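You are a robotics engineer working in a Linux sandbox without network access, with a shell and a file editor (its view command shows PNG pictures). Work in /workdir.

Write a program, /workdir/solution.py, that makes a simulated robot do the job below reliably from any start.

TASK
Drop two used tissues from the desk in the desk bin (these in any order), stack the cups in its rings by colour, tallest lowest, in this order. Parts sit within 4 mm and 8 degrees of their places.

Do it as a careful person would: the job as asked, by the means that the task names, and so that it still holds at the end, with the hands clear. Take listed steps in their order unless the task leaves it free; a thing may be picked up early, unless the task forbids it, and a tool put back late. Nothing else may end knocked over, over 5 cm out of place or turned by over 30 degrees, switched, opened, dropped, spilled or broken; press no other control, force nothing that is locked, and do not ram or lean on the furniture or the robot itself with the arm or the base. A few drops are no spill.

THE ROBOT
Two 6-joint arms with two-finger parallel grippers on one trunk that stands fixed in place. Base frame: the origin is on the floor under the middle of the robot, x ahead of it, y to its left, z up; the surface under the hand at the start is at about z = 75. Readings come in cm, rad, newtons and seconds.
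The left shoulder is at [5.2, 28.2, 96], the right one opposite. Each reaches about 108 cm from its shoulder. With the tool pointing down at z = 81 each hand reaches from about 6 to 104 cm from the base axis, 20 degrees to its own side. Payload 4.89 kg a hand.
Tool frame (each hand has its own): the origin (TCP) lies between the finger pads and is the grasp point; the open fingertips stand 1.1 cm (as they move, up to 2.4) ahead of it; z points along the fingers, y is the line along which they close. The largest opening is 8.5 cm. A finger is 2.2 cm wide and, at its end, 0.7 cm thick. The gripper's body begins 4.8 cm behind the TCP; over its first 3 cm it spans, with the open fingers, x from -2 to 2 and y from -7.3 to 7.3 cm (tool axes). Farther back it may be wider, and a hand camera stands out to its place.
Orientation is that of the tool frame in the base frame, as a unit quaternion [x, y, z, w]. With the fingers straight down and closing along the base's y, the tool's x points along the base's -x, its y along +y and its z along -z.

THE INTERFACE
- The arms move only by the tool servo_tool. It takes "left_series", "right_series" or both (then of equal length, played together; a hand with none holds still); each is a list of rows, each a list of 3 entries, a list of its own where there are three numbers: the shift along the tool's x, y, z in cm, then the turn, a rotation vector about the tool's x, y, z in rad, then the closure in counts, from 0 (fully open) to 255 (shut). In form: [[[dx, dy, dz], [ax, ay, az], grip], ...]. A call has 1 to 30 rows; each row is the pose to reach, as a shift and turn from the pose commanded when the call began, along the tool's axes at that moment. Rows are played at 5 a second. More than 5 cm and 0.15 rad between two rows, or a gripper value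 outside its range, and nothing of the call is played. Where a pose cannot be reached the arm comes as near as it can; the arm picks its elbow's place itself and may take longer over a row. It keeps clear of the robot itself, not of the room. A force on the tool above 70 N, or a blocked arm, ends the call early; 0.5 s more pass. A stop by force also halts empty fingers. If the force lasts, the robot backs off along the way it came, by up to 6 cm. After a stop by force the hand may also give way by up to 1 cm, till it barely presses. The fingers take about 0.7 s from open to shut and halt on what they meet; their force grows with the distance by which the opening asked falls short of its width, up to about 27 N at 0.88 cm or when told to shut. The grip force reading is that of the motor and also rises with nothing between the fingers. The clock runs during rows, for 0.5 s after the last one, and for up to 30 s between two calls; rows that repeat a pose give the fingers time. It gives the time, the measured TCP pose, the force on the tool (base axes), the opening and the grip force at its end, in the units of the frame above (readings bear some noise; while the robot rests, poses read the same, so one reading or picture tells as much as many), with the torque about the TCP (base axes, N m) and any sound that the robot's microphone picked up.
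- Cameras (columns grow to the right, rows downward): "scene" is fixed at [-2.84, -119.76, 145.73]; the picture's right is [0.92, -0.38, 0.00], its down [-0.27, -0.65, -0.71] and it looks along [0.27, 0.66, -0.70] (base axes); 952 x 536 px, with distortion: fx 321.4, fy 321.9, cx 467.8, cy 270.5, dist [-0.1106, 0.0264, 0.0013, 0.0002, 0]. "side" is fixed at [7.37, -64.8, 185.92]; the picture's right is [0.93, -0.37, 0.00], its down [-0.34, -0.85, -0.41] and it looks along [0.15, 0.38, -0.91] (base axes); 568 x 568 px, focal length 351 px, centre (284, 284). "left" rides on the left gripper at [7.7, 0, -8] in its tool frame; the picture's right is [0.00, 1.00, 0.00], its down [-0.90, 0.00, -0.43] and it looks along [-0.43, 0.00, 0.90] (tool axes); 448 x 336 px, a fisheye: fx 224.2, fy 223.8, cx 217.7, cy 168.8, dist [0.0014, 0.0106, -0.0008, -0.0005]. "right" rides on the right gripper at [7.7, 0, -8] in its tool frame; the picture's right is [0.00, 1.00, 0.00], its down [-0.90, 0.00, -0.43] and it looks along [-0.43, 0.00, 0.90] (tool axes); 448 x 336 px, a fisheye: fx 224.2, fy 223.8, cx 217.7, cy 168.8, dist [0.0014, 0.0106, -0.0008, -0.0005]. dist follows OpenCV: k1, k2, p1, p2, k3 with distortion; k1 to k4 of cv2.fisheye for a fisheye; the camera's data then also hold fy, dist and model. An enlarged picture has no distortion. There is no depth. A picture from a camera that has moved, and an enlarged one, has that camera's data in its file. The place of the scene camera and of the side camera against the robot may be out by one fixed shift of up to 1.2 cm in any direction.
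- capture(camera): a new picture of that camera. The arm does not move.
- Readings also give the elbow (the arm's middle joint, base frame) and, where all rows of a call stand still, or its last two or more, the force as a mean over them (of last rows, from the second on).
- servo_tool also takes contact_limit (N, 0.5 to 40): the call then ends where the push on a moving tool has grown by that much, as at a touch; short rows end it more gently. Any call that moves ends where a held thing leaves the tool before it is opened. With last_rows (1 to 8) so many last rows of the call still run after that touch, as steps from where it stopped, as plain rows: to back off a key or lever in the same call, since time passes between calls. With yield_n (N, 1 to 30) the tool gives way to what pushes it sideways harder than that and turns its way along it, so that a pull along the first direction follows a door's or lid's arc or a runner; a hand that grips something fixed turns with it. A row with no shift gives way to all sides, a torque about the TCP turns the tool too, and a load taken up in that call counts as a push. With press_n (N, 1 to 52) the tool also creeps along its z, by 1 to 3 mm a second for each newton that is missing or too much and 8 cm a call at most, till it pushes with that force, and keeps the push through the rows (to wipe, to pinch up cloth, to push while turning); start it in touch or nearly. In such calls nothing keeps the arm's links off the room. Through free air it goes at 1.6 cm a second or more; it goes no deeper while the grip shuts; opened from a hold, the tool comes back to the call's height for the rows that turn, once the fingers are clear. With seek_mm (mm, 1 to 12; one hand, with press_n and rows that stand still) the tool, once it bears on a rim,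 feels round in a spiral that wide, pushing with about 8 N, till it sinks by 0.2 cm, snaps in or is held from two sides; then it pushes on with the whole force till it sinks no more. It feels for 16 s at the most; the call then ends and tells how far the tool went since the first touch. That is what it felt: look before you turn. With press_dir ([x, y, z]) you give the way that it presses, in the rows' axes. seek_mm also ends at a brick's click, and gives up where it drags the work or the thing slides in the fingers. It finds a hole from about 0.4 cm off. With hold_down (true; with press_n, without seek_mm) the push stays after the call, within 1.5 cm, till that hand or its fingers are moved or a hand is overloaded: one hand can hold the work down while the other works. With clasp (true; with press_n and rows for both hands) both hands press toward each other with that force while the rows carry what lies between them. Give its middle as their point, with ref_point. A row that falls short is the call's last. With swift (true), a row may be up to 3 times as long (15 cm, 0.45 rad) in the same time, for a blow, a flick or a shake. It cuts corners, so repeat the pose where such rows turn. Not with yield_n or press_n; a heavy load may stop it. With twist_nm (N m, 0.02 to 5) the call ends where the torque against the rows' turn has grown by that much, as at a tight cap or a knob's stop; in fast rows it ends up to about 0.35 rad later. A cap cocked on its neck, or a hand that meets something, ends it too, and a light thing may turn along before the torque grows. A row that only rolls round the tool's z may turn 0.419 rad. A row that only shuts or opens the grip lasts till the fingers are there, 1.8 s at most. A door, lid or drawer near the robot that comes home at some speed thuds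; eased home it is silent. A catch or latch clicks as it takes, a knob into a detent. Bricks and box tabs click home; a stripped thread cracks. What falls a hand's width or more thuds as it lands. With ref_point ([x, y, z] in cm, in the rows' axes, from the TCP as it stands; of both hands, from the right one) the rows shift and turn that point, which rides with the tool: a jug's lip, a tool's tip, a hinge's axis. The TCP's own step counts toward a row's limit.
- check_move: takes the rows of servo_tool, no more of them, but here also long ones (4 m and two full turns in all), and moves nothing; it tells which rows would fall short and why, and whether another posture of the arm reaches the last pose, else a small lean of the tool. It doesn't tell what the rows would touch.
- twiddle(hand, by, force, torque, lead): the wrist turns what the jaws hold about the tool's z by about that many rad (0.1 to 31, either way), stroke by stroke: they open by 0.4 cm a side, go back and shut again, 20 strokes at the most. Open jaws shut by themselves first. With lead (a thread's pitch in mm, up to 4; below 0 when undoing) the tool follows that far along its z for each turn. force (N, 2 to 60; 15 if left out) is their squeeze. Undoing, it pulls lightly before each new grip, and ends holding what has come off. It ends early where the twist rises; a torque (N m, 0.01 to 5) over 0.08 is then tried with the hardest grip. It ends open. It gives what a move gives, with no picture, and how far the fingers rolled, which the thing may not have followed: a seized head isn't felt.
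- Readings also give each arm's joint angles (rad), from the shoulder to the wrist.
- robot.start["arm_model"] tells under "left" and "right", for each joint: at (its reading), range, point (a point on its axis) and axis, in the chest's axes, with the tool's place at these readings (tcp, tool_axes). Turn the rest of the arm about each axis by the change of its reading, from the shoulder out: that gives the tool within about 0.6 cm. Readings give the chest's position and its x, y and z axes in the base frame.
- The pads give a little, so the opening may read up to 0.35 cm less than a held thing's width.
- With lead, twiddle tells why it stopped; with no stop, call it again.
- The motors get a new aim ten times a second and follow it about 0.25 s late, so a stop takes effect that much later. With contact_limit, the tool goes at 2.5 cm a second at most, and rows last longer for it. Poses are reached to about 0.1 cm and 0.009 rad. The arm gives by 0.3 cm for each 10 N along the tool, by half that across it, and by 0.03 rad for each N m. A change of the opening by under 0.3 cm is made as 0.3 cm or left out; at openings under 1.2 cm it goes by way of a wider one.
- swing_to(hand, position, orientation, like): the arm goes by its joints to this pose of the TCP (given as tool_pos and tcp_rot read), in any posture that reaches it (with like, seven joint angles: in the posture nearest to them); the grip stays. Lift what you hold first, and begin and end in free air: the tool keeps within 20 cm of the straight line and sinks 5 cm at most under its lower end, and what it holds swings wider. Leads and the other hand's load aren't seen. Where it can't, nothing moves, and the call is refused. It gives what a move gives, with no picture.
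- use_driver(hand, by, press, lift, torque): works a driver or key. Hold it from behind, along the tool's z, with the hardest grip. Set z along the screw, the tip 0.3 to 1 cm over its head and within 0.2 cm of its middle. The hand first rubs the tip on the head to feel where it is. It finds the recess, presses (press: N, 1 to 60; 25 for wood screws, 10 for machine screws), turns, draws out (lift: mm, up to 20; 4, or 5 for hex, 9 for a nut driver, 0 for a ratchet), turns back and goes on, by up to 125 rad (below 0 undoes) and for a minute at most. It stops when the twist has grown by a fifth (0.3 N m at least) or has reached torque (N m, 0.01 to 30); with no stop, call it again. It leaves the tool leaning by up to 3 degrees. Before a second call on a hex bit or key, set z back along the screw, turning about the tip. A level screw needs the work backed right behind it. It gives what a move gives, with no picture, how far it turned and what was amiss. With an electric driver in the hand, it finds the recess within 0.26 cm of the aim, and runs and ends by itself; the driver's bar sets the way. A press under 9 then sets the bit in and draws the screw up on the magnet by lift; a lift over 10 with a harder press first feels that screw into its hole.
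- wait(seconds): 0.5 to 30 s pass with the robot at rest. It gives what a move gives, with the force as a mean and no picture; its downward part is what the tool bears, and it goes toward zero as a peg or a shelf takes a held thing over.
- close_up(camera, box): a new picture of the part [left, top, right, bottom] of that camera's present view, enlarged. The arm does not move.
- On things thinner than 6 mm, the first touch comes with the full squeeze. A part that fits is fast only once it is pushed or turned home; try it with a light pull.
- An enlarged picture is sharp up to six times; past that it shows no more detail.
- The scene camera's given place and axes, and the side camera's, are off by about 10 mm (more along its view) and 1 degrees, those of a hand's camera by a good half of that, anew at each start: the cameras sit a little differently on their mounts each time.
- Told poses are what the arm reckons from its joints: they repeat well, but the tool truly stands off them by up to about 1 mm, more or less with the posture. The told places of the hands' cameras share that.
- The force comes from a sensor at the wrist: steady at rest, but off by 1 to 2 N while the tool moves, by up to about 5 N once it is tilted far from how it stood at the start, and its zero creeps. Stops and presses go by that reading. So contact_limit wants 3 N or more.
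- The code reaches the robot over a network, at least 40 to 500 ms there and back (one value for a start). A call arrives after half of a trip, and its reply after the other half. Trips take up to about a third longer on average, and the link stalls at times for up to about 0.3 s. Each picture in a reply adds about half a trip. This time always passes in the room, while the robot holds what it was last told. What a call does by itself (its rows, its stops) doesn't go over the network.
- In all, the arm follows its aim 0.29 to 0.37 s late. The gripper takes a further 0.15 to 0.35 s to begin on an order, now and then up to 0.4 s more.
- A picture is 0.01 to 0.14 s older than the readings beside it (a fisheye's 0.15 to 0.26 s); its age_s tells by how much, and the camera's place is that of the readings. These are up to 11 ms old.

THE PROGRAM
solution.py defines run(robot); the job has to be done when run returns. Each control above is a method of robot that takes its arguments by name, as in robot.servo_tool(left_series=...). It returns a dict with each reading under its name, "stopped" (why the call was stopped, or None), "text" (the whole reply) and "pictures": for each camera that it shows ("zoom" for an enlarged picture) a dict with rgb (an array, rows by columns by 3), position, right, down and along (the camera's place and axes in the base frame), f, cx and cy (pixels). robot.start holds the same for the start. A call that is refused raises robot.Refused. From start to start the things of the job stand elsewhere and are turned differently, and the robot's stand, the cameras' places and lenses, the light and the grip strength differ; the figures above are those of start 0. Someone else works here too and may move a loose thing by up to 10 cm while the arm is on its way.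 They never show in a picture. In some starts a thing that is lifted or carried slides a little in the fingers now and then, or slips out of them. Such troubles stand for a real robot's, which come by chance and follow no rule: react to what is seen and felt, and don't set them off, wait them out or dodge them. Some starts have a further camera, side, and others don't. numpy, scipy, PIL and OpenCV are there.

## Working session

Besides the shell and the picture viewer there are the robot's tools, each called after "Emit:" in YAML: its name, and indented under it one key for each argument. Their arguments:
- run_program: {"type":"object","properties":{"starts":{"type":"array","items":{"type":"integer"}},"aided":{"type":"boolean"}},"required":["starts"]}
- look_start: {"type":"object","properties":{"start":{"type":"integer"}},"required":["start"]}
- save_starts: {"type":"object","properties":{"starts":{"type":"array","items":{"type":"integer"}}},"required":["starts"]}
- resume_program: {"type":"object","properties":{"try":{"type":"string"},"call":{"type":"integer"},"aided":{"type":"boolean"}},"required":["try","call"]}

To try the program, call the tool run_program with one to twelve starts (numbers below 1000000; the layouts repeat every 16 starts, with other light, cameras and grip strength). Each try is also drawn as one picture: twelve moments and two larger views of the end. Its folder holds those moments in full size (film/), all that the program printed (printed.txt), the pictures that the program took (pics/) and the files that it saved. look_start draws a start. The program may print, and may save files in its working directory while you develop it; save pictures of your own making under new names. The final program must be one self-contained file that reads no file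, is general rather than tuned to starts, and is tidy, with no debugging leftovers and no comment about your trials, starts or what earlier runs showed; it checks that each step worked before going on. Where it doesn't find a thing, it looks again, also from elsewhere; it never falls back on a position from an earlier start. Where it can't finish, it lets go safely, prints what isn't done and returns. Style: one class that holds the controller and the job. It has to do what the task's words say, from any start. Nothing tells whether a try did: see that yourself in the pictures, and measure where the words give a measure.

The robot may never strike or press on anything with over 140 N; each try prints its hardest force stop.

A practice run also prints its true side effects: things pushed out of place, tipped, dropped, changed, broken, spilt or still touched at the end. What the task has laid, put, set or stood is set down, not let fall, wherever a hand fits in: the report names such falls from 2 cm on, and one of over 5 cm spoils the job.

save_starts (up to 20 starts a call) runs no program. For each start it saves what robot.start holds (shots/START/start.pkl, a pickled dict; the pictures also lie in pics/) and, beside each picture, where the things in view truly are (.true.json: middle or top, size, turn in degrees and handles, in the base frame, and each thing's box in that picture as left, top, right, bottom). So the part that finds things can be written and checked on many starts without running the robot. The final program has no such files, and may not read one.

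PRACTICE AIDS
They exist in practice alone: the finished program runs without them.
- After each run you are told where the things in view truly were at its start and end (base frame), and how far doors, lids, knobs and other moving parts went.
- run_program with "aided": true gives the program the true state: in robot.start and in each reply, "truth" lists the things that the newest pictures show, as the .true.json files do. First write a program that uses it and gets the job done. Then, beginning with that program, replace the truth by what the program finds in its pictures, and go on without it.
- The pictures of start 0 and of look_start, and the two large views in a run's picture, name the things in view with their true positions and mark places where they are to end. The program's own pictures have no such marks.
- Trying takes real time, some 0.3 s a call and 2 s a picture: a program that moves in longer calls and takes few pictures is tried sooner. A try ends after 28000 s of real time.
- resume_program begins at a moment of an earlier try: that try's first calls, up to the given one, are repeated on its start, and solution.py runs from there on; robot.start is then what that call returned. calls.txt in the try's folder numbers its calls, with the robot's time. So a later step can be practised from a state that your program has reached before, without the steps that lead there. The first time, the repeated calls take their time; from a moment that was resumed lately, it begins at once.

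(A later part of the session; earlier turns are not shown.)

Emit:
run_program:
  starts: [16,17,18,19,20,21,22,23]
  aided: true

```text
start 16: the program ran to its end; ended at 221 s after 108 calls; force stops 0; side effects: none; picture: runs/007_start16/film.png
truly, at the start (base frame, cm): used tissue middle [44.0, 44.4, 76.1], its own corners [[38.3, 48.0, 79.3], [38.0, 37.5, 75.2], [51.3, 38.8, 78.4], [51.3, 52.1, 75.0]], 75% lying open; desk bin middle [52.6, 1.0, 79.6], turned -31.0 degrees; used tissue middle [42.9, 26.3, 76.1], its own corners [[34.7, 34.1, 75.0], [38.8, 24.2, 77.0], [49.5, 19.6, 78.5], [47.5, 29.7, 78.3]], 69% lying open; tall used paper cup middle [55.5, -23.9, 80.8], turned -91.0 degrees; short used paper cup middle [37.5, -33.0, 79.8], turned 73.0 degrees; used coffee cup middle [38.4, -23.0, 78.0], turned -104.0 degrees; used coffee cup middle [52.4, -33.2, 78.0], turned -74.0 degrees; used coffee cup middle [43.9, -43.4, 78.0], turned -116.0 degrees; bottle cap middle [80.5, -33.7, 94.0], turned -90.0 degrees; large notebook cover middle [68.7, 22.3, 75.5], turned to -0.0 degrees (shut 0.0, open 175.0); wipes lid middle [82.2, 47.0, 82.5], turned to 170.0 degrees (shut 0.0, open 150.0); wet wipe middle [82.8, 41.1, 80.4], its own corners [[76.5, 36.7, 80.3], [75.8, 43.7, 80.7], [89.2, 45.1, 80.7], [89.9, 38.1, 80.3]], 36% lying open; wet wipes pack middle [82.8, 41.1, 78.5], turned -84.0 degrees; earbud case lid middle [81.4, 23.0, 77.1], turned to -0.0 degrees (shut 0.0, open 105.0); small notebook cover middle [81.3, 38.3, 75.4], turned to -0.0 degrees (shut 0.0, open 175.0); drinking bottle middle [80.5, -33.5, 84.5], turned -90.0 degrees
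truly, at the end (base frame, cm): used tissue middle [48.7, 2.5, 77.2], its own corners [[39.6, 7.2, 76.2], [44.5, 1.6, 77.7], [53.0, -2.6, 78.9], [54.2, 4.3, 77.6]], 45% lying open; desk bin middle [52.6, 1.0, 79.6], turned -31.0 degrees; used tissue middle [48.8, 3.6, 79.0], its own corners [[43.0, 4.0, 80.8], [46.2, -2.8, 78.2], [52.9, 3.1, 83.7], [54.5, 9.4, 77.3]], 41% lying open; tall used paper cup middle [64.5, -0.4, 81.6], turned -101.0 degrees; short used paper cup middle [64.5, -0.4, 85.6], turned 75.0 degrees; used coffee cup middle [59.5, -8.9, 78.8], turned -98.0 degrees; used coffee cup middle [59.5, -8.9, 81.4], turned -66.0 degrees; used coffee cup middle [59.5, -8.9, 83.6], turned -111.0 degrees; click pad middle [76.8, 2.3, 76.6], slid to -0.0 (shut 0.0, open 0.1); bottle cap middle [80.5, -33.7, 94.0], turned -90.0 degrees; up arrow key middle [82.1, -8.3, 76.6], slid to -0.0 (shut 0.0, open 0.1); down arrow key middle [82.1, -10.1, 76.6], slid to -0.0 (shut 0.0, open 0.1); back arrow key middle [82.0, -6.3, 76.6], slid to -0.0 (shut 0.0, open 0.1); forward arrow key middle [82.1, -12.0, 76.6], slid to -0.0 (shut 0.0, open 0.1); second alt key middle [82.0, -4.3, 76.6], slid to -0.0 (shut 0.0, open 0.1); second shift key middle [83.9, -9.0, 76.6], slid to -0.0 (shut 0.0, open 0.1)
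truly, parts that move: large notebook cover turns from 0 (shut) to 175 (open) degrees: -0 at the start, -0 to -0 on the way, -0 at the end; wipes lid turns from 0 (shut) to 150 (open) degrees: 170 at the start, 170 to 170 on the way, 170 at the end; earbud case lid turns from 0 (shut) to 105 (open) degrees: -0 at the start, -0 to -0 on the way, -0 at the end; small notebook cover turns from 0 (shut) to 175 (open) degrees: -0 at the start, -0 to -0 on the way, -0 at the end; shift key slides from 0 (shut) to 1 (open) mm: -0 at the start, -0 to -0 on the way, -0 at the end; click pad slides from 0 (shut) to 1 (open) mm: -0 at the start, -0 to -0 on the way, -0 at the end; space key slides from 0 (shut) to 1 (open) mm: -0 at the start, -0 to -0 on the way, -0 at the end; second shift key slides from 0 (shut) to 1 (open) mm: -0 at the start, -0 to -0 on the way, -0 at the end

start 17: the program ran to its end; ended at 200 s after 108 calls; force stops 0; side effects: none; picture: runs/007_start17/film.png
truly, at the start (base frame, cm): used tissue middle [37.9, 41.3, 76.1], its own corners [[29.7, 49.1, 75.0], [33.8, 39.2, 77.0], [44.5, 34.6, 78.5], [42.5, 44.7, 78.3]], 69% lying open; desk bin middle [38.2, 15.2, 79.6], turned 99.0 degrees; used tissue middle [39.0, 59.4, 76.1], its own corners [[33.3, 63.0, 79.3], [33.0, 52.5, 75.2], [46.3, 53.8, 78.4], [46.3, 67.1, 75.0]], 75% lying open; tall used paper cup middle [48.5, -8.5, 80.8], turned 132.0 degrees; short used paper cup middle [30.6, -20.9, 79.8], turned -17.0 degrees; used coffee cup middle [35.1, -7.9, 78.0], turned -77.0 degrees; used coffee cup middle [47.7, -18.7, 78.0], turned -94.0 degrees; used coffee cup middle [40.7, -31.1, 78.0], turned -117.0 degrees; bottle cap middle [75.5, -18.7, 94.0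], turned -90.0 degrees; drinking bottle middle [75.5, -18.5, 84.5], turned -90.0 degrees; wipes lid middle [77.2, 62.0, 82.5], turned to 170.0 degrees (shut 0.0, open 150.0); wet wipe middle [77.8, 56.1, 80.4], its own corners [[71.5, 51.7, 80.3], [70.8, 58.7, 80.7], [84.2, 60.1, 80.7], [84.9, 53.1, 80.3]], 36% lying open; down arrow key middle [77.1, 4.9, 76.6], slid to -0.0 (shut 0.0, open 0.1); up arrow key middle [77.1, 6.7, 76.6], slid to -0.0 (shut 0.0, open 0.1); large notebook cover middle [63.8, 37.3, 75.5], turned to -0.0 degrees (shut 0.0, open 175.0); large notebook middle [62.5, 37.1, 75.2], turned -118.0 degrees
truly, at the end (base frame, cm): used tissue middle [37.8, 9.4, 77.8], its own corners [[29.1, 14.3, 77.5], [33.9, 6.8, 77.5], [41.8, 6.2, 76.4], [43.1, 10.6, 78.5]], 35% lying open; desk bin middle [38.2, 15.2, 79.6], turned 99.0 degrees; used tissue middle [38.9, 10.6, 79.9], its own corners [[33.5, 10.3, 82.1], [36.8, 5.4, 83.9], [45.4, 11.8, 82.4], [42.8, 16.8, 76.2]], 35% lying open; tall used paper cup middle [31.5, 25.3, 81.6], turned 73.0 degrees; short used paper cup middle [31.5, 25.4, 85.2], turned -17.0 degrees; used coffee cup middle [41.4, 26.8, 78.8], turned -81.0 degrees; used coffee cup middle [41.4, 26.8, 81.4], turned -136.0 degrees; used coffee cup middle [41.4, 26.8, 83.6], turned -158.0 degrees; large notebook middle [62.5, 37.1, 75.2], turned -118.0 degrees; large notebook cover middle [63.8, 37.3, 75.5], turned to -0.0 degrees (shut 0.0, open 175.0); click pad middle [71.8, 17.3, 76.6], slid to -0.0 (shut 0.0, open 0.1); fn key middle [76.8, 28.1, 76.6], slid to -0.0 (shut 0.0, open 0.1); ctrl key middle [76.8, 30.1, 76.6], slid to -0.0 (shut 0.0, open 0.1); earbud case lid middle [76.4, 38.0, 77.1], turned to -0.0 degrees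 (shut 0.0, open 105.0); space key middle [76.9, 17.5, 76.6], slid to -0.0 (shut 0.0, open 0.1); shift key middle [78.6, 29.2, 76.6], slid to -0.0 (shut 0.0, open 0.1)
truly, parts that move: wipes lid turns from 0 (shut) to 150 (open) degrees: 170 at the start, 170 to 170 on the way, 170 at the end; down arrow key slides from 0 (shut) to 1 (open) mm: -0 at the start, -0 to -0 on the way, -0 at the end; up arrow key slides from 0 (shut) to 1 (open) mm: -0 at the start, -0 to -0 on the way, -0 at the end; large notebook cover turns from 0 (shut) to 175 (open) degrees: -0 at the start, -0 to -0 on the way, -0 at the end; small notebook cover turns from 0 (shut) to 175 (open) degrees: -0 at the start, -0 to -0 on the way, -0 at the end; earbud case lid turns from 0 (shut) to 105 (open) degrees: -0 at the start, -0 to -0 on the way, -0 at the end; click pad slides from 0 (shut) to 1 (open) mm: -0 at the start, -0 to -0 on the way, -0 at the end; space key slides from 0 (shut) to 1 (open) mm: -0 at the start, -0 to -0 on the way, -0 at the end

start 18: the program ran to its end; ended at 246 s after 152 calls; force stops 0; side effects: coffee cup broken; picture: runs/007_start18/film.png
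truly, at the start (base frame, cm): used tissue middle [42.9, 26.3, 76.1], its own corners [[34.7, 34.1, 75.0], [38.8, 24.2, 77.0], [49.5, 19.6, 78.5], [47.5, 29.7, 78.3]], 69% lying open; desk bin middle [50.8, -1.2, 79.6], turned -32.0 degrees; used tissue middle [44.0, 44.4, 76.1], its own corners [[38.3, 48.0, 79.3], [37.9, 37.5, 75.2], [51.3, 38.8, 78.4], [51.3, 52.1, 75.0]], 75% lying open; tall used paper cup middle [50.8, -23.1, 80.8], turned -95.0 degrees; short used paper cup middle [40.1, -31.8, 79.8], turned 120.0 degrees; used coffee cup middle [41.0, -22.0, 78.0], turned -90.0 degrees; used coffee cup middle [53.4, -34.8, 78.0], turned -101.0 degrees; used coffee cup middle [49.5, -46.0, 78.0], turned -95.0 degrees; bottle cap middle [80.5, -33.7, 94.0], turned -90.0 degrees; drinking bottle middle [80.5, -33.5, 84.5], turned -90.0 degrees; charging plug middle [61.5, -41.9, 75.4], turned 90.0 degrees; large notebook middle [67.4, 22.2, 75.2], turned -118.0 degrees; large notebook cover middle [68.7, 22.3, 75.5], turned to -0.0 degrees (shut 0.0, open 175.0); click pad middle [76.8, 2.4, 76.6], slid to -0.0 (shut 0.0, open 0.1)
truly, at the end (base frame, cm): used tissue middle [46.3, 2.1, 77.3], its own corners [[38.1, 6.0, 76.2], [42.3, 0.2, 76.6], [53.4, 1.3, 79.5], [51.4, 5.7, 79.3]], 46% lying open; desk bin middle [50.8, -1.2, 79.6], turned -32.0 degrees; used tissue middle [47.1, 1.5, 79.4], its own corners [[42.1, 1.4, 81.5], [44.3, -4.4, 77.3], [52.7, -0.9, 83.1], [51.8, 8.2, 79.9]], 44% lying open; tall used paper cup middle [62.7, -2.7, 81.6], turned -103.0 degrees; short used paper cup middle [62.7, -2.7, 85.2], turned 122.0 degrees; used coffee cup middle [57.5, -11.3, 78.8], turned -68.0 degrees; used coffee cup middle [57.5, -11.3, 81.1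], turned -91.0 degrees; used coffee cup middle [57.5, -11.3, 83.9], turned -91.0 degrees; bottle cap middle [80.5, -33.7, 94.0], turned -90.0 degrees; click pad middle [76.8, 2.4, 76.6], slid to -0.0 (shut 0.0, open 0.1); down arrow key middle [82.1, -10.1, 76.6], slid to -0.0 (shut 0.0, open 0.1); forward arrow key middle [82.1, -12.0, 76.6], slid to -0.0 (shut 0.0, open 0.1); up arrow key middle [82.1, -8.2, 76.6], slid to -0.0 (shut 0.0, open 0.1); back arrow key middle [82.0, -6.3, 76.6], slid to -0.0 (shut 0.0, open 0.1); second alt key middle [82.0, -4.3, 76.6], slid to -0.0 (shut 0.0, open 0.1); second shift key middle [83.9, -9.0, 76.6], slid to -0.0 (shut 0.0, open 0.1)
truly, parts that move: large notebook cover turns from 0 (shut) to 175 (open) degrees: -0 at the start, -0 to -0 on the way, -0 at the end; click pad slides from 0 (shut) to 1 (open) mm: -0 at the start, -0 to -0 on the way, -0 at the end; earbud case lid turns from 0 (shut) to 105 (open) degrees: -0 at the start, -0 to -0 on the way, -0 at the end; ctrl key slides from 0 (shut) to 1 (open) mm: -0 at the start, -0 to -0 on the way, -0 at the end; small notebook cover turns from 0 (shut) to 175 (open) degrees: -0 at the start, -0 to -0 on the way, -0 at the end; shift key slides from 0 (shut) to 1 (open) mm: -0 at the start, -0 to -0 on the way, -0 at the end; space key slides from 0 (shut) to 1 (open) mm: -0 at the start, -0 to -0 on the way, -0 at the end; comma key slides from 0 (shut) to 1 (open) mm: -0 at the start, -0 to -0 on the way, -0 at the end

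start 19: the program ran to its end; ended at 235 s after 122 calls; force stops 0; side effects: coffee cup broken; picture: runs/007_start19/film.png
truly, at the start (base frame, cm): used tissue middle [32.7, 31.7, 76.1], its own corners [[24.5, 39.5, 75.0], [28.7, 29.7, 76.5], [39.0, 24.8, 78.5], [37.4, 34.9, 78.4]], 69% lying open; desk bin middle [40.0, 7.9, 79.9], turned 88.0 degrees; used tissue middle [34.0, 49.4, 76.1], its own corners [[28.3, 53.0, 79.3], [28.0, 42.5, 75.2], [41.3, 43.8, 78.4], [41.3, 57.1, 75.0]], 75% lying open; tall used paper cup middle [41.4, -16.4, 80.8], turned 55.0 degrees; short used paper cup middle [28.6, -28.5, 79.8], turned -74.0 degrees; used coffee cup middle [30.6, -17.6, 78.0], turned -96.0 degrees; used coffee cup middle [45.5, -27.1, 78.0], turned -76.0 degrees; used coffee cup middle [37.0, -40.8, 78.0], turned -93.0 degrees; bottle cap middle [70.5, -28.7, 94.0], turned -90.0 degrees; drinking bottle middle [70.5, -28.5, 84.5], turned -90.0 degrees; forward arrow key middle [72.1, -7.0, 76.6], slid to -0.0 (shut 0.0, open 0.1); down arrow key middle [72.1, -5.1, 76.6], slid to -0.0 (shut 0.0, open 0.1); end key middle [73.9, -7.1, 76.6], slid to -0.0 (shut 0.0, open 0.1); up arrow key middle [72.1, -3.3, 76.6], slid to -0.0 (shut 0.0, open 0.1); second shift key middle [73.9, -4.0, 76.6], slid to -0.0 (shut 0.0, open 0.1); page down key middle [75.7, -7.1, 76.6], slid to -0.0 (shut 0.0, open 0.1)
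truly, at the end (base frame, cm): used tissue middle [39.2, 3.5, 77.5], its own corners [[30.9, 9.6, 76.6], [35.1, 2.8, 76.7], [41.8, -1.0, 76.6], [44.7, 5.7, 78.1]], 43% lying open; desk bin middle [40.0, 7.9, 79.9], turned 88.0 degrees; used tissue middle [40.1, 3.9, 79.3], its own corners [[34.3, 4.4, 81.0], [36.7, -2.2, 78.4], [44.7, 5.0, 83.0], [46.1, 9.0, 80.1]], 40% lying open; tall used paper cup middle [35.3, 19.0, 81.7], turned 121.0 degrees; short used paper cup middle [35.2, 18.9, 85.4], turned -81.0 degrees; used coffee cup middle [45.6, 18.6, 79.2], turned -43.0 degrees; used coffee cup middle [45.5, 18.6, 81.7], turned -30.0 degrees; used coffee cup middle [45.4, 18.6, 84.3], turned -44.0 degrees; large notebook cover middle [54.1, 26.9, 75.8], turned to 1.9 degrees (shut 0.0, open 175.0); click pad middle [66.8, 7.3, 76.6], slid to -0.0 (shut 0.0, open 0.1); fn key middle [71.8, 18.1, 76.6], slid to -0.0 (shut 0.0, open 0.1); ctrl key middle [71.8, 20.1, 76.6], slid to -0.0 (shut 0.0, open 0.1); lock key middle [71.8, 16.2, 76.6], slid to -0.0 (shut 0.0, open 0.1); alt key middle [71.8, 14.3, 76.6], slid to -0.0 (shut 0.0, open 0.1); earbud case lid middle [71.4, 28.0, 77.1], turned to -0.0 degrees (shut 0.0, open 105.0); shift key middle [73.6, 19.2, 76.6], slid to -0.0 (shut 0.0, open 0.1)
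truly, parts that move: forward arrow key slides from 0 (shut) to 1 (open) mm: -0 at the start, -0 to -0 on the way, -0 at the end; down arrow key slides from 0 (shut) to 1 (open) mm: -0 at the start, -0 to -0 on the way, -0 at the end; end key slides from 0 (shut) to 1 (open) mm: -0 at the start, -0 to -0 on the way, -0 at the end; up arrow key slides from 0 (shut) to 1 (open) mm: -0 at the start, -0 to -0 on the way, -0 at the end; second shift key slides from 0 (shut) to 1 (open) mm: -0 at the start, -0 to -0 on the way, -0 at the end; page down key slides from 0 (shut) to 1 (open) mm: -0 at the start, -0 to -0 on the way, -0 at the end; wipes lid turns from 0 (shut) to 150 (open) degrees: 170 at the start, 170 to 170 on the way, 170 at the end; large notebook cover turns from 0 (shut) to 175 (open) degrees: 2 at the start, 1.9 to 2 on the way, 1.9 at the end

start 20: the program ran to its end; ended at 204 s after 116 calls; force stops 0; side effects: none; picture: runs/007_start20/film.png
truly, at the start (base frame, cm): used tissue middle [44.0, 44.4, 76.1], its own corners [[38.3, 48.0, 79.3], [38.0, 37.5, 75.2], [51.3, 38.8, 78.4], [51.3, 52.1, 75.0]], 75% lying open; desk bin middle [52.7, 1.0, 79.6], turned -22.0 degrees; used tissue middle [42.9, 26.3, 76.1], its own corners [[34.7, 34.1, 75.0], [38.8, 24.2, 77.0], [49.5, 19.6, 78.5], [47.5, 29.7, 78.3]], 69% lying open; tall used paper cup middle [57.1, -20.6, 80.8], turned 174.0 degrees; short used paper cup middle [41.5, -33.4, 79.8], turned 150.0 degrees; used coffee cup middle [43.9, -21.2, 78.0], turned -69.0 degrees; used coffee cup middle [54.9, -36.7, 78.0], turned -93.0 degrees; used coffee cup middle [44.8, -45.3, 78.0], turned -70.0 degrees; bottle cap middle [80.5, -33.7, 94.0], turned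 -90.0 degrees; drinking bottle middle [80.5, -33.5, 84.5], turned -90.0 degrees; large notebook middle [67.5, 22.1, 75.2], turned -118.0 degrees; large notebook cover middle [68.7, 22.3, 75.5], turned to -0.0 degrees (shut 0.0, open 175.0); charging plug middle [61.5, -41.9, 75.4], turned 90.0 degrees
truly, at the end (base frame, cm): used tissue middle [48.2, 3.2, 77.4], its own corners [[39.9, 8.5, 76.2], [43.9, 1.8, 79.2], [55.0, 0.0, 79.6], [54.1, 6.3, 78.0]], 45% lying open; desk bin middle [52.7, 1.0, 79.6], turned -22.0 degrees; used tissue middle [49.2, 3.2, 79.2], its own corners [[44.3, 4.0, 82.0], [45.4, -2.6, 77.5], [55.0, 1.1, 83.0], [54.7, 8.5, 79.8]], 43% lying open; tall used paper cup middle [64.8, 1.5, 81.6], turned 177.0 degrees; short used paper cup middle [64.8, 1.5, 85.4], turned 153.0 degrees; used coffee cup middle [61.0, -7.8, 78.8], turned -56.0 degrees; used coffee cup middle [61.0, -7.8, 81.1], turned -78.0 degrees; used coffee cup middle [61.0, -7.8, 83.5], turned -59.0 degrees; click pad middle [76.8, 2.3, 76.6], slid to -0.0 (shut 0.0, open 0.1); up arrow key middle [82.1, -8.3, 76.6], slid to -0.0 (shut 0.0, open 0.1); back arrow key middle [82.0, -6.3, 76.6], slid to -0.0 (shut 0.0, open 0.1); down arrow key middle [82.1, -10.1, 76.6], slid to -0.0 (shut 0.0, open 0.1); second alt key middle [82.0, -4.3, 76.6], slid to -0.0 (shut 0.0, open 0.1); forward arrow key middle [82.1, -12.0, 76.6], slid to -0.0 (shut 0.0, open 0.1); bottle cap middle [80.5, -33.7, 94.0], turned -90.0 degrees; second shift key middle [83.9, -9.0, 76.6], slid to -0.0 (shut 0.0, open 0.1)
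truly, parts that move: large notebook cover turns from 0 (shut) to 175 (open) degrees: -0 at the start, -0 to -0 on the way, -0 at the end; earbud case lid turns from 0 (shut) to 105 (open) degrees: -0 at the start, -0 to -0 on the way, -0 at the end; small notebook cover turns from 0 (shut) to 175 (open) degrees: -0 at the start, -0 to -0 on the way, -0 at the end; click pad slides from 0 (shut) to 1 (open) mm: -0 at the start, -0 to -0 on the way, -0 at the end; wipes lid turns from 0 (shut) to 150 (open) degrees: 170 at the start, 170 to 170 on the way, 170 at the end; ctrl key slides from 0 (shut) to 1 (open) mm: -0 at the start, -0 to -0 on the way, -0 at the end; space key slides from 0 (shut) to 1 (open) mm: -0 at the start, -0 to -0 on the way, -0 at the end; back arrow key slides from 0 (shut) to 1 (open) mm: -0 at the start, -0 to -0 on the way, -0 at the end

start 21: the program ran to its end; ended at 211 s after 108 calls; force stops 0; side effects: none; picture: runs/007_start21/film.png
truly, at the start (base frame, cm): used tissue middle [42.0, 42.6, 76.2], its own corners [[33.9, 50.4, 75.0], [38.1, 40.7, 76.5], [46.4, 37.5, 78.3], [46.6, 45.4, 78.2]], 66% lying open; desk bin middle [50.3, 21.2, 79.8], turned 115.0 degrees; used tissue middle [44.0, 59.4, 76.1], its own corners [[38.3, 63.0, 79.3], [38.0, 52.5, 75.2], [51.3, 53.8, 78.4], [51.3, 67.1, 75.0]], 75% lying open; tall used paper cup middle [51.9, -10.0, 80.8], turned -5.0 degrees; short used paper cup middle [39.1, -17.1, 79.8], turned -71.0 degrees; used coffee cup middle [42.2, -4.7, 78.0], turned -106.0 degrees; used coffee cup middle [55.3, -23.0, 78.0], turned -76.0 degrees; used coffee cup middle [42.8, -32.6, 78.0], turned -94.0 degrees; wipes lid middle [82.2, 62.0, 82.5],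 turned to 170.0 degrees (shut 0.0, open 150.0); wet wipe middle [82.8, 56.1, 80.4], its own corners [[76.5, 51.7, 80.3], [75.8, 58.7, 80.7], [89.2, 60.1, 80.7], [89.9, 53.1, 80.3]], 36% lying open; bottle cap middle [80.5, -18.7, 94.0], turned -90.0 degrees; large notebook middle [67.5, 37.1, 75.2], turned -118.0 degrees; large notebook cover middle [68.8, 37.3, 75.5], turned to -0.0 degrees (shut 0.0, open 175.0); wet wipes pack middle [82.8, 56.1, 78.5], turned -84.0 degrees; small notebook cover middle [81.3, 53.3, 75.4], turned to -0.0 degrees (shut 0.0, open 175.0)
truly, at the end (base frame, cm): used tissue middle [52.1, 17.2, 77.4], its own corners [[44.8, 23.4, 76.4], [48.0, 17.0, 77.4], [54.0, 14.8, 77.1], [57.8, 18.3, 77.8]], 41% lying open; desk bin middle [50.3, 21.2, 79.8], turned 115.0 degrees; used tissue middle [52.3, 17.1, 79.2], its own corners [[47.0, 15.5, 81.1], [49.7, 10.9, 77.6], [58.3, 17.9, 81.9], [57.1, 23.9, 78.0]], 41% lying open; tall used paper cup middle [41.1, 29.1, 81.6], turned -51.0 degrees; short used paper cup middle [41.1, 29.1, 85.2], turned -73.0 degrees; used coffee cup middle [50.2, 33.3, 79.0], turned -138.0 degrees; used coffee cup middle [50.1, 33.3, 81.6], turned -103.0 degrees; used coffee cup middle [50.1, 33.3, 83.8], turned -125.0 degrees; large notebook middle [67.5, 37.1, 75.2], turned -118.0 degrees; large notebook cover middle [68.8, 37.3, 75.5], turned to -0.0 degrees (shut 0.0, open 175.0); click pad middle [76.8, 17.3, 76.6], slid to -0.0 (shut 0.0, open 0.1); earbud case lid middle [81.4, 38.0, 77.1], turned to -0.0 degrees (shut 0.0, open 105.0); ctrl key middle [81.8, 30.1, 76.6], slid to -0.0 (shut 0.0, open 0.1); shift key middle [83.6, 29.2, 76.6], slid to -0.0 (shut 0.0, open 0.1); caps key middle [85.4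, 29.7, 76.6], slid to -0.0 (shut 0.0, open 0.1); space key middle [81.9, 17.5, 76.6], slid to -0.0 (shut 0.0, open 0.1)
truly, parts that move: wipes lid turns from 0 (shut) to 150 (open) degrees: 170 at the start, 170 to 170 on the way, 170 at the end; large notebook cover turns from 0 (shut) to 175 (open) degrees: -0 at the start, -0 to -0 on the way, -0 at the end; small notebook cover turns from 0 (shut) to 175 (open) degrees: -0 at the start, -0 to -0 on the way, -0 at the end; earbud case lid turns from 0 (shut) to 105 (open) degrees: -0 at the start, -0 to -0 on the way, -0 at the end; click pad slides from 0 (shut) to 1 (open) mm: -0 at the start, -0 to -0 on the way, -0 at the end; space key slides from 0 (shut) to 1 (open) mm: -0 at the start, -0 to -0 on the way, -0 at the end; second shift key slides from 0 (shut) to 1 (open) mm: -0 at the start, -0 to -0 on the way, -0 at the end; shift key slides from 0 (shut) to 1 (open) mm: -0 at the start, -0 to -0 on the way, -0 at the end

start 22: the program ran to its end; ended at 240 s after 112 calls; force stops 0; side effects: none; picture: runs/007_start22/film.png
truly, at the start (base frame, cm): used tissue middle [32.9, 36.3, 76.1], its own corners [[24.7, 44.1, 75.0], [28.8, 34.2, 77.0], [39.5, 29.6, 78.5], [37.5, 39.7, 78.3]], 69% lying open; desk bin middle [35.4, 5.5, 79.6], turned 175.0 degrees; used tissue middle [34.0, 54.4, 76.1], its own corners [[28.3, 58.0, 79.3], [28.0, 47.5, 75.2], [41.3, 48.8, 78.4], [41.3, 62.1, 75.0]], 75% lying open; tall used paper cup middle [44.9, -14.4, 80.8], turned -63.0 degrees; short used paper cup middle [26.1, -26.8, 79.8], turned -74.0 degrees; used coffee cup middle [28.8, -14.1, 78.0], turned -115.0 degrees; used coffee cup middle [43.7, -24.9, 78.0],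 turned -98.0 degrees; used coffee cup middle [32.3, -37.0, 78.0], turned -74.0 degrees; bottle cap middle [70.5, -23.7, 94.0], turned -90.0 degrees; drinking bottle middle [70.5, -23.5, 84.5], turned -90.0 degrees; forward arrow key middle [72.1, -2.0, 76.6], slid to -0.0 (shut 0.0, open 0.1); down arrow key middle [72.1, -0.1, 76.6], slid to -0.0 (shut 0.0, open 0.1); up arrow key middle [72.1, 1.7, 76.6], slid to -0.0 (shut 0.0, open 0.1); back arrow key middle [72.0, 3.7, 76.6], slid to -0.0 (shut 0.0, open 0.1); second shift key middle [73.9, 1.0, 76.6], slid to -0.0 (shut 0.0, open 0.1); large notebook cover middle [58.7, 32.3, 75.5], turned to -0.0 degrees (shut 0.0, open 175.0)
truly, at the end (base frame, cm): used tissue middle [39.0, 5.7, 77.3], its own corners [[30.0, 10.3, 76.2], [34.8, 3.0, 79.7], [45.3, 1.1, 79.7], [44.6, 7.4, 77.4]], 45% lying open; desk bin middle [35.4, 5.5, 79.6], turned 175.0 degrees; used tissue middle [40.5, 5.2, 79.4], its own corners [[36.7, 6.4, 82.9], [37.2, -0.5, 79.4], [47.0, 2.7, 81.0], [45.6, 11.2, 78.0]], 42% lying open; tall used paper cup middle [24.1, 1.5, 81.6], turned -66.0 degrees; short used paper cup middle [24.0, 1.5, 85.6], turned -27.0 degrees; used coffee cup middle [24.8, 11.3, 78.8], turned -155.0 degrees; used coffee cup middle [24.8, 11.3, 81.1], turned -64.0 degrees; used coffee cup middle [24.8, 11.3, 83.4], turned -42.0 degrees
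truly, parts that move: forward arrow key slides from 0 (shut) to 1 (open) mm: -0 at the start, -0 to -0 on the way, -0 at the end; down arrow key slides from 0 (shut) to 1 (open) mm: -0 at the start, -0 to -0 on the way, -0 at the end; up arrow key slides from 0 (shut) to 1 (open) mm: -0 at the start, -0 to -0 on the way, -0 at the end; back arrow key slides from 0 (shut) to 1 (open) mm: -0 at the start, -0 to -0 on the way, -0 at the end; second shift key slides from 0 (shut) to 1 (open) mm: -0 at the start, -0 to -0 on the way, -0 at the end; large notebook cover turns from 0 (shut) to 175 (open) degrees: -0 at the start, -0 to -0 on the way, -0 at the end; wipes lid turns from 0 (shut) to 150 (open) degrees: 170 at the start, 170 to 170 on the way, 170 at the end; earbud case lid turns from 0 (shut) to 105 (open) degrees: -0 at the start, -0 to -0 on the way, -0 at the end

start 23: the program ran to its end; ended at 215 s after 113 calls; force stops 0; side effects: none; picture: runs/007_start23/film.png
truly, at the start (base frame, cm): used tissue middle [37.4, 32.5, 76.1], its own corners [[29.2, 40.3, 75.0], [33.3, 30.7, 76.4], [42.7, 26.1, 78.4], [41.7, 35.1, 77.8]], 67% lying open; desk bin middle [43.9, 13.6, 79.9], turned 176.0 degrees; used tissue middle [39.0, 49.4, 76.1], its own corners [[33.3, 53.0, 79.3], [33.0, 42.5, 75.2], [46.3, 43.8, 78.4], [46.3, 57.1, 75.0]], 75% lying open; tall used paper cup middle [53.1, -15.5, 80.8], turned -54.0 degrees; short used paper cup middle [31.8, -28.1, 79.8], turned 7.0 degrees; used coffee cup middle [39.6, -14.5, 78.0], turned -84.0 degrees; used coffee cup middle [47.9, -27.8, 78.0], turned -109.0 degrees; used coffee cup middle [44.6, -40.2, 78.0], turned -122.0 degrees; bottle cap middle [75.5, -28.7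, 94.0], turned -90.0 degrees; wipes lid middle [77.2, 52.0, 82.5], turned to 170.0 degrees (shut 0.0, open 150.0); drinking bottle middle [75.5, -28.5, 84.5], turned -90.0 degrees; wet wipe middle [77.8, 46.1, 80.4], its own corners [[71.5, 41.7, 80.3], [70.8, 48.7, 80.7], [84.2, 50.1, 80.7], [84.9, 43.1, 80.3]], 36% lying open; wet wipes pack middle [77.8, 46.1, 78.5], turned -84.0 degrees; small notebook cover middle [76.3, 43.3, 75.4], turned to -0.0 degrees (shut 0.0, open 175.0); small notebook middle [76.3, 43.3, 75.2], turned 39.0 degrees; forward arrow key middle [77.1, -7.0, 76.6], slid to -0.0 (shut 0.0, open 0.1)
truly, at the end (base frame, cm): used tissue middle [48.0, 13.6, 77.7], its own corners [[39.3, 19.3, 77.5], [44.0, 13.5, 76.9], [51.5, 7.6, 77.0], [52.7, 15.1, 78.9]], 44% lying open; desk bin middle [43.9, 13.6, 79.9], turned 176.0 degrees; used tissue middle [48.2, 13.1, 80.2], its own corners [[43.1, 12.1, 82.4], [46.0, 7.4, 78.7], [52.8, 11.1, 84.1], [54.0, 19.0, 78.2]], 40% lying open; tall used paper cup middle [32.6, 9.4, 81.6], turned -57.0 degrees; short used paper cup middle [32.5, 9.4, 85.2], turned 10.0 degrees; used coffee cup middle [33.3, 19.3, 78.9], turned -120.0 degrees; used coffee cup middle [33.2, 19.3, 81.1], turned -75.0 degrees; used coffee cup middle [33.2, 19.3, 83.6], turned -85.0 degrees; large notebook cover middle [61.6, 27.2, 75.7], turned to 1.1 degrees (shut 0.0, open 175.0)
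truly, parts that move: wipes lid turns from 0 (shut) to 150 (open) degrees: 170 at the start, 170 to 170 on the way, 170 at the end; small notebook cover turns from 0 (shut) to 175 (open) degrees: -0 at the start, -0 to -0 on the way, -0 at the end; forward arrow key slides from 0 (shut) to 1 (open) mm: -0 at the start, -0 to -0 on the way, -0 at the end; large notebook cover turns from 0 (shut) to 175 (open) degrees: 1.1 at the start, 1.1 to 1.1 on the way, 1.1 at the end; earbud case lid turns from 0 (shut) to 105 (open) degrees: -0 at the start, -0 to -0 on the way, -0 at the end; click pad slides from 0 (shut) to 1 (open) mm: -0 at the start, -0 to -0 on the way, -0 at the end; space key slides from 0 (shut) to 1 (open) mm: -0 at the start, -0 to -0 on the way, -0 at the end; shift key slides from 0 (shut) to 1 (open) mm: -0 at the start, -0 to -0 on the way, -0 at the end
```

```bash
cd /workdir; for R in runs/007*; do echo $R; grep -E -B2 -A1 "MOVED|LOST|TIPPED|TEXT" $R/log.txt | cut -c1-170; grep off $R/log.txt | tr '\n' ' '; echo; done
```

```text
runs/007_start16
  off [-0.09 -0.04 -0.52] 0   off [ 0.04  0.03 -0.49] 0       * used coffee cup [38.4, -23.0, 78.0] -> [38.4, -23.0, 96.7] tilt 0 t 142.1       * used coffee cup [38.4, -23.0, 96.7] -> [59.3, -8.7, 96.8] tilt 3 t 145.3   off [ 0.1  -0.16  0.08] 3       * used coffee cup [59.3, -8.7, 96.8] -> [59.5, -8.8, 78.8] tilt 0 t 160.4       * used coffee cup [52.4, -33.2, 78.0] -> [52.4, -33.2, 79.4] tilt 0 t 171.6       * used coffee cup [52.4, -33.2, 79.4] -> [59.3, -8.8, 96.9] tilt 3 t 175.4   off [ 0.12 -0.16  0.13] 3       * used coffee cup [59.3, -8.8, 96.9] -> [59.5, -8.9, 81.5] tilt 2 t 189.5       * used coffee cup [43.9, -43.4, 78.0] -> [43.9, -43.4, 96.7] tilt 0 t 203.2       * used coffee cup [43.9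, -43.4, 96.7] -> [59.5, -9.0, 96.5] tilt 1 t 207.2   off [0.04 0.1  0.19] 1       * used coffee cup [59.5, -9.0, 96.5] -> [59.5, -8.9, 83.6] tilt 0 t 220.2 
runs/007_start17
  off [ 0.02 -0.01 -0.56] 0
put 109.9 [31.54, 25.29, 92.05] 0 F [-0.3, -0.3, -0.6] open 6.6 1.6  
   TEXT ['right hand out of reach, approached as far as the arm can: row 17 (row 17: the arm would meet the other arm; short by 0.4 cm and 0.0 rad)']
put 110.8 [31.54, 25.29, 92.06] 0 F [-0.5, -0.3, -0.6] open 6.6 2.0  
   TEXT ['right hand out of reach, approached as far as the arm can: row 1 (row 1: the arm would meet the other arm; short by 0.5 cm and 0.0 rad)']
      * short used paper cup [31.7, 25.3, 95.6] -> [31.5, 25.4, 85.2] tilt 1 t 113.9
  off [ 0.07 -0.1  -0.48] 1   off [ 0.02 -0.01 -0.56] 0       * used coffee cup [35.1, -7.9, 78.0] -> [35.0, -7.9, 96.6] tilt 0 t 125.1       * used coffee cup [35.0, -7.9, 96.6] -> [41.4, 27.0, 96.6] tilt 0 t 128.4   off [-0.01 -0.1   0.25] 0       * used coffee cup [41.4, 27.0, 96.6] -> [41.3, 26.8, 78.8] tilt 0 t 142.2       * used coffee cup [47.7, -18.7, 78.0] -> [47.6, -18.7, 96.7] tilt 0 t 154.0       * used coffee cup [47.6, -18.7, 96.7] -> [41.3, 26.8, 96.5] tilt 0 t 158.1   off [ 0.08 -0.05  0.31] 0       * used coffee cup [41.3, 26.8, 96.5] -> [41.4, 26.9, 81.4] tilt 0 t 170.7       * used coffee cup [40.7, -31.1, 78.0] -> [40.7, -31.1, 96.7] tilt 0 t 183.0       * used coffee cup [40.7, -31.1, 96.7] -> [41.4, 27.0, 96.9] tilt 0 t 187.8   off [ 0.04 -0.1   0.18] 0       * used coffee cup [41.4, 27.0, 96.9] -> [41.4, 26.8, 83.6] tilt 0 t 199.5 
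runs/007_start18
grip1 95.6 [40.14, -31.81, 84.13] -3 F [-0.2, 0.1, 1.6] open 6.6 2.4  
up 97.1 [40.13, -31.81, 93.13] -3 F [0.1, 0.3, -0.2] open 6.55 0.1 stopped in row 5 (right hand): the held thing left the tool; the comma 
LOST
  clearance 2.06 2
grip1 104.9 [39.94, -31.89, 84.17] 2 F [-0.1, -0.5, 2.0] open 6.6 2.7  
up 106.8 [40.04, -31.91, 96.49] 2 F [0.0, 0.3, -0.5] open 6.55 0.0 stopped in row 7 (right hand): the held thing left the tool; the comma 
LOST
  clearance 2.06 2
--
  clearance 5.14 1
grip2 138.2 [41.45, -20.98, 81.18] 1 F [0.1, 0.2, 0.5] open 5.23 1.3 stopped in row 5 (right hand): the held thing left the tool; the comma 
   TEXT ['heard: crack']
up 140.9 [41.38, -21.01, 100.02] 1 F [-0.4, 0.1, -0.4] open 5.21 0.7  
      * used coffee cup [41.4, -21.0, 78.0] -> [41.3, -21.0, 96.9] tilt 1 t 140.9
LOST
  clearance 13.84 1
   TEXT ['heard: thud']
      * used coffee cup [41.3, -21.0, 96.9] -> [41.3, -20.9, 78.0] tilt 0 t 143.5
grip2 147.7 [41.36, -21.03, 100.24] 1 F [-0.2, -0.1, 0.5] open 5.21 0.1  
up 148.6 [41.25, -21.0, 100.06] 1 F [-0.3, -0.4, 0.7] open 5.21 0.1  
LOST
  clearance 5.12 2
--
over 188.5 [57.53, -11.24, 99.83] 12 F [0.0, -0.4, 0.2] open 5.16 0.6  
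      * used coffee cup [53.4, -34.8, 96.7] -> [57.5, -11.3, 96.5] tilt 0 t 188.5
LOST
  clearance 7.74 1
   TEXT ['heard: thud']
      * used coffee cup [57.5, -11.3, 96.5] -> [57.4, -11.4, 81.1] tilt 0 t 191.3
grip3 195.5 [57.56, -11.29, 99.82] 1 F [0.1, 0.1, 0.7] open 5.16 0.0  
up 196.4 [57.47, -11.27, 100.01] 1 F [0.2, 0.1, 0.3] open 5.16 0.1  
LOST
  clearance 1.13 6
  off [-0.07  0.13 -0.43] 1       * used coffee cup [41.0, -22.0, 78.0] -> [41.4, -21.0, 78.0] tilt 0 t 119.5   off [ 0.   -0.03 -0.47] 0       * used coffee cup [41.4, -21.0, 78.0] -> [41.3, -21.0, 96.9] tilt 1 t 140.9       * used coffee cup [41.3, -21.0, 96.9] -> [41.3, -20.9, 78.0] tilt 0 t 143.5       * used coffee cup [41.3, -20.9, 78.0] -> [41.2, -20.8, 96.7] tilt 0 t 158.8       * used coffee cup [41.2, -20.8, 96.7] -> [57.5, -11.2, 96.8] tilt 1 t 161.1   off [0.03 0.02 0.27] 1       * used coffee cup [57.5, -11.2, 96.8] -> [57.4, -11.3, 78.8] tilt 0 t 174.6       * used coffee cup [53.4, -34.8, 78.0] -> [53.4, -34.8, 96.7] tilt 0 t 186.1       * used coffee cup [53.4, -34.8, 96.7] -> [57.5, -11.3, 96.5] tilt 0 t 188.5       * used coffee cup [57.5, -11.3, 96.5] -> [57.4, -11.4, 81.1] tilt 0 t 191.3       * used coffee cup [57.4, -11.4, 81.1] -> [57.5, -11.4, 96.8] tilt 0 t 206.0   off [-0.14  0.01  0.29] 1       * used coffee cup [57.6, -11.2, 96.7] -> [57.5, -11.5, 81.1] tilt 0 t 219.3       * used coffee cup [49.5, -46.0, 78.0] -> [49.5, -45.9, 96.6] tilt 0 t 231.0       * used coffee cup [49.5, -45.9, 96.6] -> [57.7, -11.3, 96.6] tilt 1 t 234.3   off [-0.02  0.06  0.29] 1       * used coffee cup [57.7, -11.3, 96.6] -> [57.5, -11.3, 83.9] tilt 0 t 246.1 
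runs/007_start19
grip0 76.3 [41.39, -16.43, 86.01] 1 F [0.7, 0.3, 0.6] open 6.76 6.4 stopped in row 5 (right hand): the held thing left the tool; the comma 
up 77.8 [41.34, -16.43, 94.61] 1 F [0.1, 0.7, -0.6] open 6.53 0.1 stopped in row 5 (right hand): the held thing left the tool; the comma 
LOST
  clearance 3.72 2
grip0 85.9 [41.53, -16.28, 86.03] 1 F [0.2, -0.3, 1.3] open 6.73 9.0 stopped in row 5 (right hand): the held thing left the tool; the comma 
up 87.5 [41.46, -16.31, 94.09] 1 F [0.3, 0.5, -0.5] open 6.55 0.2 stopped in row 5 (right hand): the held thing left the tool; the comma 
LOST
  clearance 3.72 2
--
  clearance 27.37 -2
grip4 213.5 [36.96, -40.82, 81.24] -2 F [-0.3, -0.3, 0.1] open 5.28 1.8 stopped in row 5 (right hand): the held thing left the tool; the comma 
   TEXT ['heard: crack']
up 216.3 [36.94, -40.79, 100.01] -2 F [-0.4, 0.3, -0.4] open 5.25 1.9  
  off [ 0.11  0.04 -0.54] 1   off [ 0.09  0.31 -0.44] 4       * used coffee cup [30.6, -17.6, 78.0] -> [30.6, -17.6, 96.7] tilt 1 t 154.2       * used coffee cup [30.6, -17.6, 96.7] -> [45.2, 18.8, 96.7] tilt 1 t 158.1   off [0.09 0.03 0.23] 1       * used coffee cup [45.2, 18.8, 96.7] -> [45.4, 18.8, 79.2] tilt 2 t 172.3       * used coffee cup [45.5, -27.1, 78.0] -> [45.4, -27.1, 96.6] tilt 0 t 184.9       * used coffee cup [45.4, -27.1, 96.6] -> [45.5, 18.5, 96.8] tilt 4 t 189.2   off [-0.11  0.24  0.19] 4       * used coffee cup [45.5, 18.5, 96.8] -> [45.4, 18.7, 81.7] tilt 2 t 202.4       * used coffee cup [37.0, -40.8, 78.0] -> [37.0, -40.8, 96.8] tilt 0 t 216.3       * used coffee cup [37.0, -40.8, 96.8] -> [45.4, 18.7, 96.8] tilt 0 t 222.6   off [0.   0.01 0.22] 0       * used coffee cup [45.4, 18.7, 96.8] -> [45.4, 18.6, 84.3] tilt 2 t 234.7 
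runs/007_start20
  clearance 5.88 2
      * used coffee cup [54.9, -36.7, 78.0] -> [57.3, -31.1, 78.0] tilt 0 t 144.9
MOVED
  clearance 9.89 -2
      * used coffee cup [57.3, -31.1, 78.0] -> [57.6, -30.7, 78.0] tilt 0 t 149.4
MOVED
  clearance 10.34 -2
  off [ 0.09  0.03 -0.42] 0   off [ 0.07 -0.03 -0.46] 1       * used coffee cup [43.9, -21.2, 78.0] -> [43.8, -21.2, 96.9] tilt 0 t 124.1       * used coffee cup [43.8, -21.2, 96.9] -> [61.0, -7.6, 96.8] tilt 0 t 126.8   off [-0.02 -0.05  0.19] 0       * used coffee cup [61.0, -7.6, 96.8] -> [60.9, -7.7, 78.8] tilt 0 t 140.8       * used coffee cup [54.9, -36.7, 78.0] -> [57.3, -31.1, 78.0] tilt 0 t 144.9       * used coffee cup [57.3, -31.1, 78.0] -> [57.6, -30.7, 78.0] tilt 0 t 149.4       * used coffee cup [57.6, -30.7, 78.0] -> [57.5, -30.7, 96.7] tilt 0 t 160.8       * used coffee cup [57.5, -30.7, 96.7] -> [61.0, -7.7, 96.8] tilt 0 t 163.4   off [ 0.04 -0.05  0.22] 0       * used coffee cup [61.0, -7.7, 96.8] -> [60.9, -7.8, 81.1] tilt 0 t 176.0       * used coffee cup [44.8, -45.3, 78.0] -> [44.8, -45.3, 96.7] tilt 0 t 187.8       * used coffee cup [44.8, -45.3, 96.7] -> [61.0, -7.6, 99.8] tilt 7 t 191.6   off [ 0.11 -0.2  -2.61] 7       * used coffee cup [61.0, -7.6, 99.8] -> [61.0, -7.8, 83.5] tilt 0 t 203.5 
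runs/007_start21
  off [-0.03  0.06 -0.52] 0   off [-0.11  0.03 -0.4 ] 0       * used coffee cup [42.2, -4.7, 78.0] -> [42.4, -4.7, 96.6] tilt 0 t 130.0       * used coffee cup [42.4, -4.7, 96.6] -> [50.4, 33.2, 96.6] tilt 1 t 133.6   off [-0.08  0.05  0.42] 1       * used coffee cup [50.4, 33.2, 96.6] -> [50.2, 33.2, 79.0] tilt 1 t 147.2       * used coffee cup [55.3, -23.0, 78.0] -> [55.2, -23.0, 96.7] tilt 0 t 160.1       * used coffee cup [55.2, -23.0, 96.7] -> [50.2, 33.2, 96.4] tilt 1 t 165.0   off [-0.05  0.04  0.33] 1       * used coffee cup [50.2, 33.2, 96.4] -> [50.1, 33.3, 81.5] tilt 1 t 178.2       * used coffee cup [42.8, -32.6, 78.0] -> [42.8, -32.6, 96.7] tilt 0 t 192.2       * used coffee cup [42.8, -32.6, 96.7] -> [50.2, 33.3, 96.8] tilt 0 t 198.7   off [ 0.01 -0.04  0.2 ] 0       * used coffee cup [50.2, 33.3, 96.8] -> [50.1, 33.3, 83.8] tilt 1 t 210.6 
runs/007_start22
  clearance 3.81 -2
      * short used paper cup [26.1, -26.8, 79.8] -> [30.8, -29.4, 79.8] tilt 0 t 108.7
MOVED
  clearance 2.31 -47
  off [-0.01  0.06 -0.55] 0   off [ 0.06  0.08 -0.56] 1       * used coffee cup [28.8, -14.1, 78.0] -> [28.8, -14.1, 96.7] tilt 1 t 152.2       * used coffee cup [28.8, -14.1, 96.7] -> [24.8, 11.5, 96.9] tilt 0 t 155.6   off [ 0.08 -0.06  0.18] 0       * used coffee cup [24.8, 11.5, 96.9] -> [24.9, 11.4, 78.8] tilt 0 t 171.4       * used coffee cup [43.7, -24.9, 78.0] -> [43.7, -24.9, 96.7] tilt 0 t 185.7       * used coffee cup [43.7, -24.9, 96.7] -> [24.8, 11.4, 96.9] tilt 0 t 190.1   off [0.01 0.02 0.19] 0       * used coffee cup [24.8, 11.4, 96.9] -> [24.9, 11.4, 81.1] tilt 0 t 204.7       * used coffee cup [32.3, -37.0, 78.0] -> [32.2, -36.9, 96.8] tilt 0 t 219.9       * used coffee cup [32.2, -36.9, 96.8] -> [24.7, 11.4, 96.6] tilt 0 t 225.0   off [0.05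 0.06 0.19] 0       * used coffee cup [24.7, 11.4, 96.6] -> [24.8, 11.3, 83.4] tilt 0 t 239.0 
runs/007_start23
  clearance 6.3 -1
      * short used paper cup [31.8, -28.1, 79.8] -> [37.1, -31.2, 79.8] tilt 0 t 95.3
MOVED
  clearance 4.06 0
  off [-0.06 -0.05 -0.49] 0   off [ 0.02 -0.02 -0.6 ] 1       * used coffee cup [39.6, -14.5, 78.0] -> [39.6, -14.5, 96.7] tilt 1 t 133.5       * used coffee cup [39.6, -14.5, 96.7] -> [33.2, 19.4, 96.8] tilt 0 t 137.0   off [0.02 0.01 0.31] 0       * used coffee cup [33.2, 19.4, 96.8] -> [33.3, 19.3, 78.9] tilt 1 t 151.3       * used coffee cup [47.9, -27.8, 78.0] -> [47.9, -27.9, 99.6] tilt 5 t 165.0       * used coffee cup [47.9, -27.9, 99.6] -> [33.4, 19.2, 99.5] tilt 6 t 169.5   off [-0.14  0.12 -2.72] 6       * used coffee cup [33.4, 19.2, 99.5] -> [33.2, 19.3, 81.1] tilt 1 t 183.2       * used coffee cup [44.6, -40.2, 78.0] -> [44.5, -40.2, 96.7] tilt 0 t 196.6       * used coffee cup [44.5, -40.2, 96.7] -> [33.2, 19.3, 96.7] tilt 0 t 202.8   off [0.08 0.02 0.25] 0       * used coffee cup [33.2, 19.3, 96.7] -> [33.2, 19.3, 83.6] tilt 1 t 214.9 
```

```bash
cd /workdir; for R in runs/007*; do echo $R; grep -E "^(grip|up|over)" $R/log.txt | tail -n +5 | python3 -c "
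import sys,re
o=[]
for l in sys.stdin:
    m=re.match(r'(\w+) ([\d.]+) \[.*?, .*?, (.*?)\].*open ([\d.]+) ([\d.]+)(.*)',l)
    o.append(('\n  ' if m[1].startswith('grip') else '')+f\"{m[1]}:{m[4]}/{m[5]}{'!z'+m[3] if 'left the tool' in m[6] else ''}\")
print(' '.join(o).replace('\n  ',' | '))
"; done
```

```text
runs/007_start16
 | grip0:6.65/2.1 up:6.65/1.4 over:6.65/1.8  | grip1:6.65/2.2 up:6.61/1.7 over:6.61/2.1  | grip2:5.28/3.3 up:5.25/2.4 over:5.25/2.6  | grip3:5.0/13.8 up:5.28/3.2!z82.55 over:5.21/1.8  | grip4:5.32/3.9 up:5.28/2.7 over:5.28/2.3
runs/007_start17
 | grip0:6.63/2.2 up:6.6/1.6 over:6.6/2.0  | grip1:6.6/2.1 up:6.6/1.8 over:6.6/1.4  | grip2:5.3/3.2 up:5.27/2.1 over:5.27/2.7  | grip3:5.3/3.1 up:5.3/2.6 over:5.3/2.5  | grip4:5.37/3.4 up:5.3/2.9 over:5.3/2.6
runs/007_start18
 | grip0:6.6/1.9 up:6.6/1.6 over:6.6/1.9  | grip1:6.6/2.4 up:6.55/0.1!z93.13  | grip1:6.6/2.7 up:6.55/0.0!z96.49  | grip1:6.55/0.1 up:6.6/1.0!z85.63 over:6.6/1.5  | grip2:5.23/1.3!z81.18 up:5.21/0.7  | grip2:5.21/0.1 up:5.21/0.1  | grip2:5.11/2.1 up:5.11/1.3 over:5.11/1.5  | grip3:5.16/1.7!z81.36 up:5.16/0.8 over:5.16/0.6  | grip3:5.16/0.0 up:5.16/0.1  | grip3:5.23/2.1 up:5.21/1.1 over:5.21/0.8  | grip4:5.21/3.7 up:5.21/3.8 over:5.21/3.4
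runs/007_start19
 | grip0:6.76/6.4!z86.01 up:6.53/0.1!z94.61  | grip0:6.73/9.0!z86.03 up:6.55/0.2!z94.09  | grip0:6.64/1.9!z86.01 up:6.61/1.7 over:6.61/1.4  | grip1:6.44/1.9 up:6.44/2.1 over:6.44/2.6  | grip2:5.19/3.7 up:5.19/2.9 over:5.19/3.1  | grip3:5.28/2.7 up:5.28/2.6 over:5.28/2.6  | grip4:5.28/1.8!z81.24 up:5.25/1.9 over:5.25/1.5 over:5.25/1.3
runs/007_start20
 | grip0:6.61/2.4 up:6.61/1.9 over:6.61/1.8  | grip1:6.57/1.7 up:6.57/2.1 over:6.57/1.6  | grip2:5.32/2.7 up:5.32/2.3 over:5.32/2.9  | grip3:5.28/3.0 up:5.28/2.5 over:5.28/2.4  | grip4:5.28/4.0 up:5.28/3.4 over:5.24/2.1
runs/007_start21
 | grip0:6.6/2.0 up:6.6/1.9 over:6.6/1.5  | grip1:6.6/2.6 up:6.6/1.7 over:6.6/2.0  | grip2:5.27/3.9 up:5.27/2.8 over:5.27/2.7  | grip3:5.27/2.7 up:5.24/2.3 over:5.24/2.8  | grip4:5.2/3.3 up:5.2/3.1 over:5.2/3.7 over:5.2/3.5
runs/007_start22
 | grip0:6.64/2.0 up:6.61/1.7 over:6.61/1.5  | grip1:6.61/2.7 up:6.61/1.8 over:6.61/1.7  | grip2:5.33/3.7 up:5.27/2.7 over:5.27/2.7  | grip3:5.33/2.7 up:5.27/2.7 over:5.27/2.0  | grip4:5.33/3.1 up:5.33/2.0 over:5.33/2.7
runs/007_start23
 | grip0:6.64/2.0 up:6.64/2.4 over:6.59/1.0  | grip1:6.59/2.5 up:6.59/1.4 over:6.59/1.7  | grip2:5.37/2.8 up:5.32/3.0 over:5.32/2.3  | grip3:5.4/3.4 up:5.29/1.5 over:5.29/1.9  | grip4:5.37/3.6 up:5.32/2.3 over:5.32/2.2 over:5.32/2.6
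```

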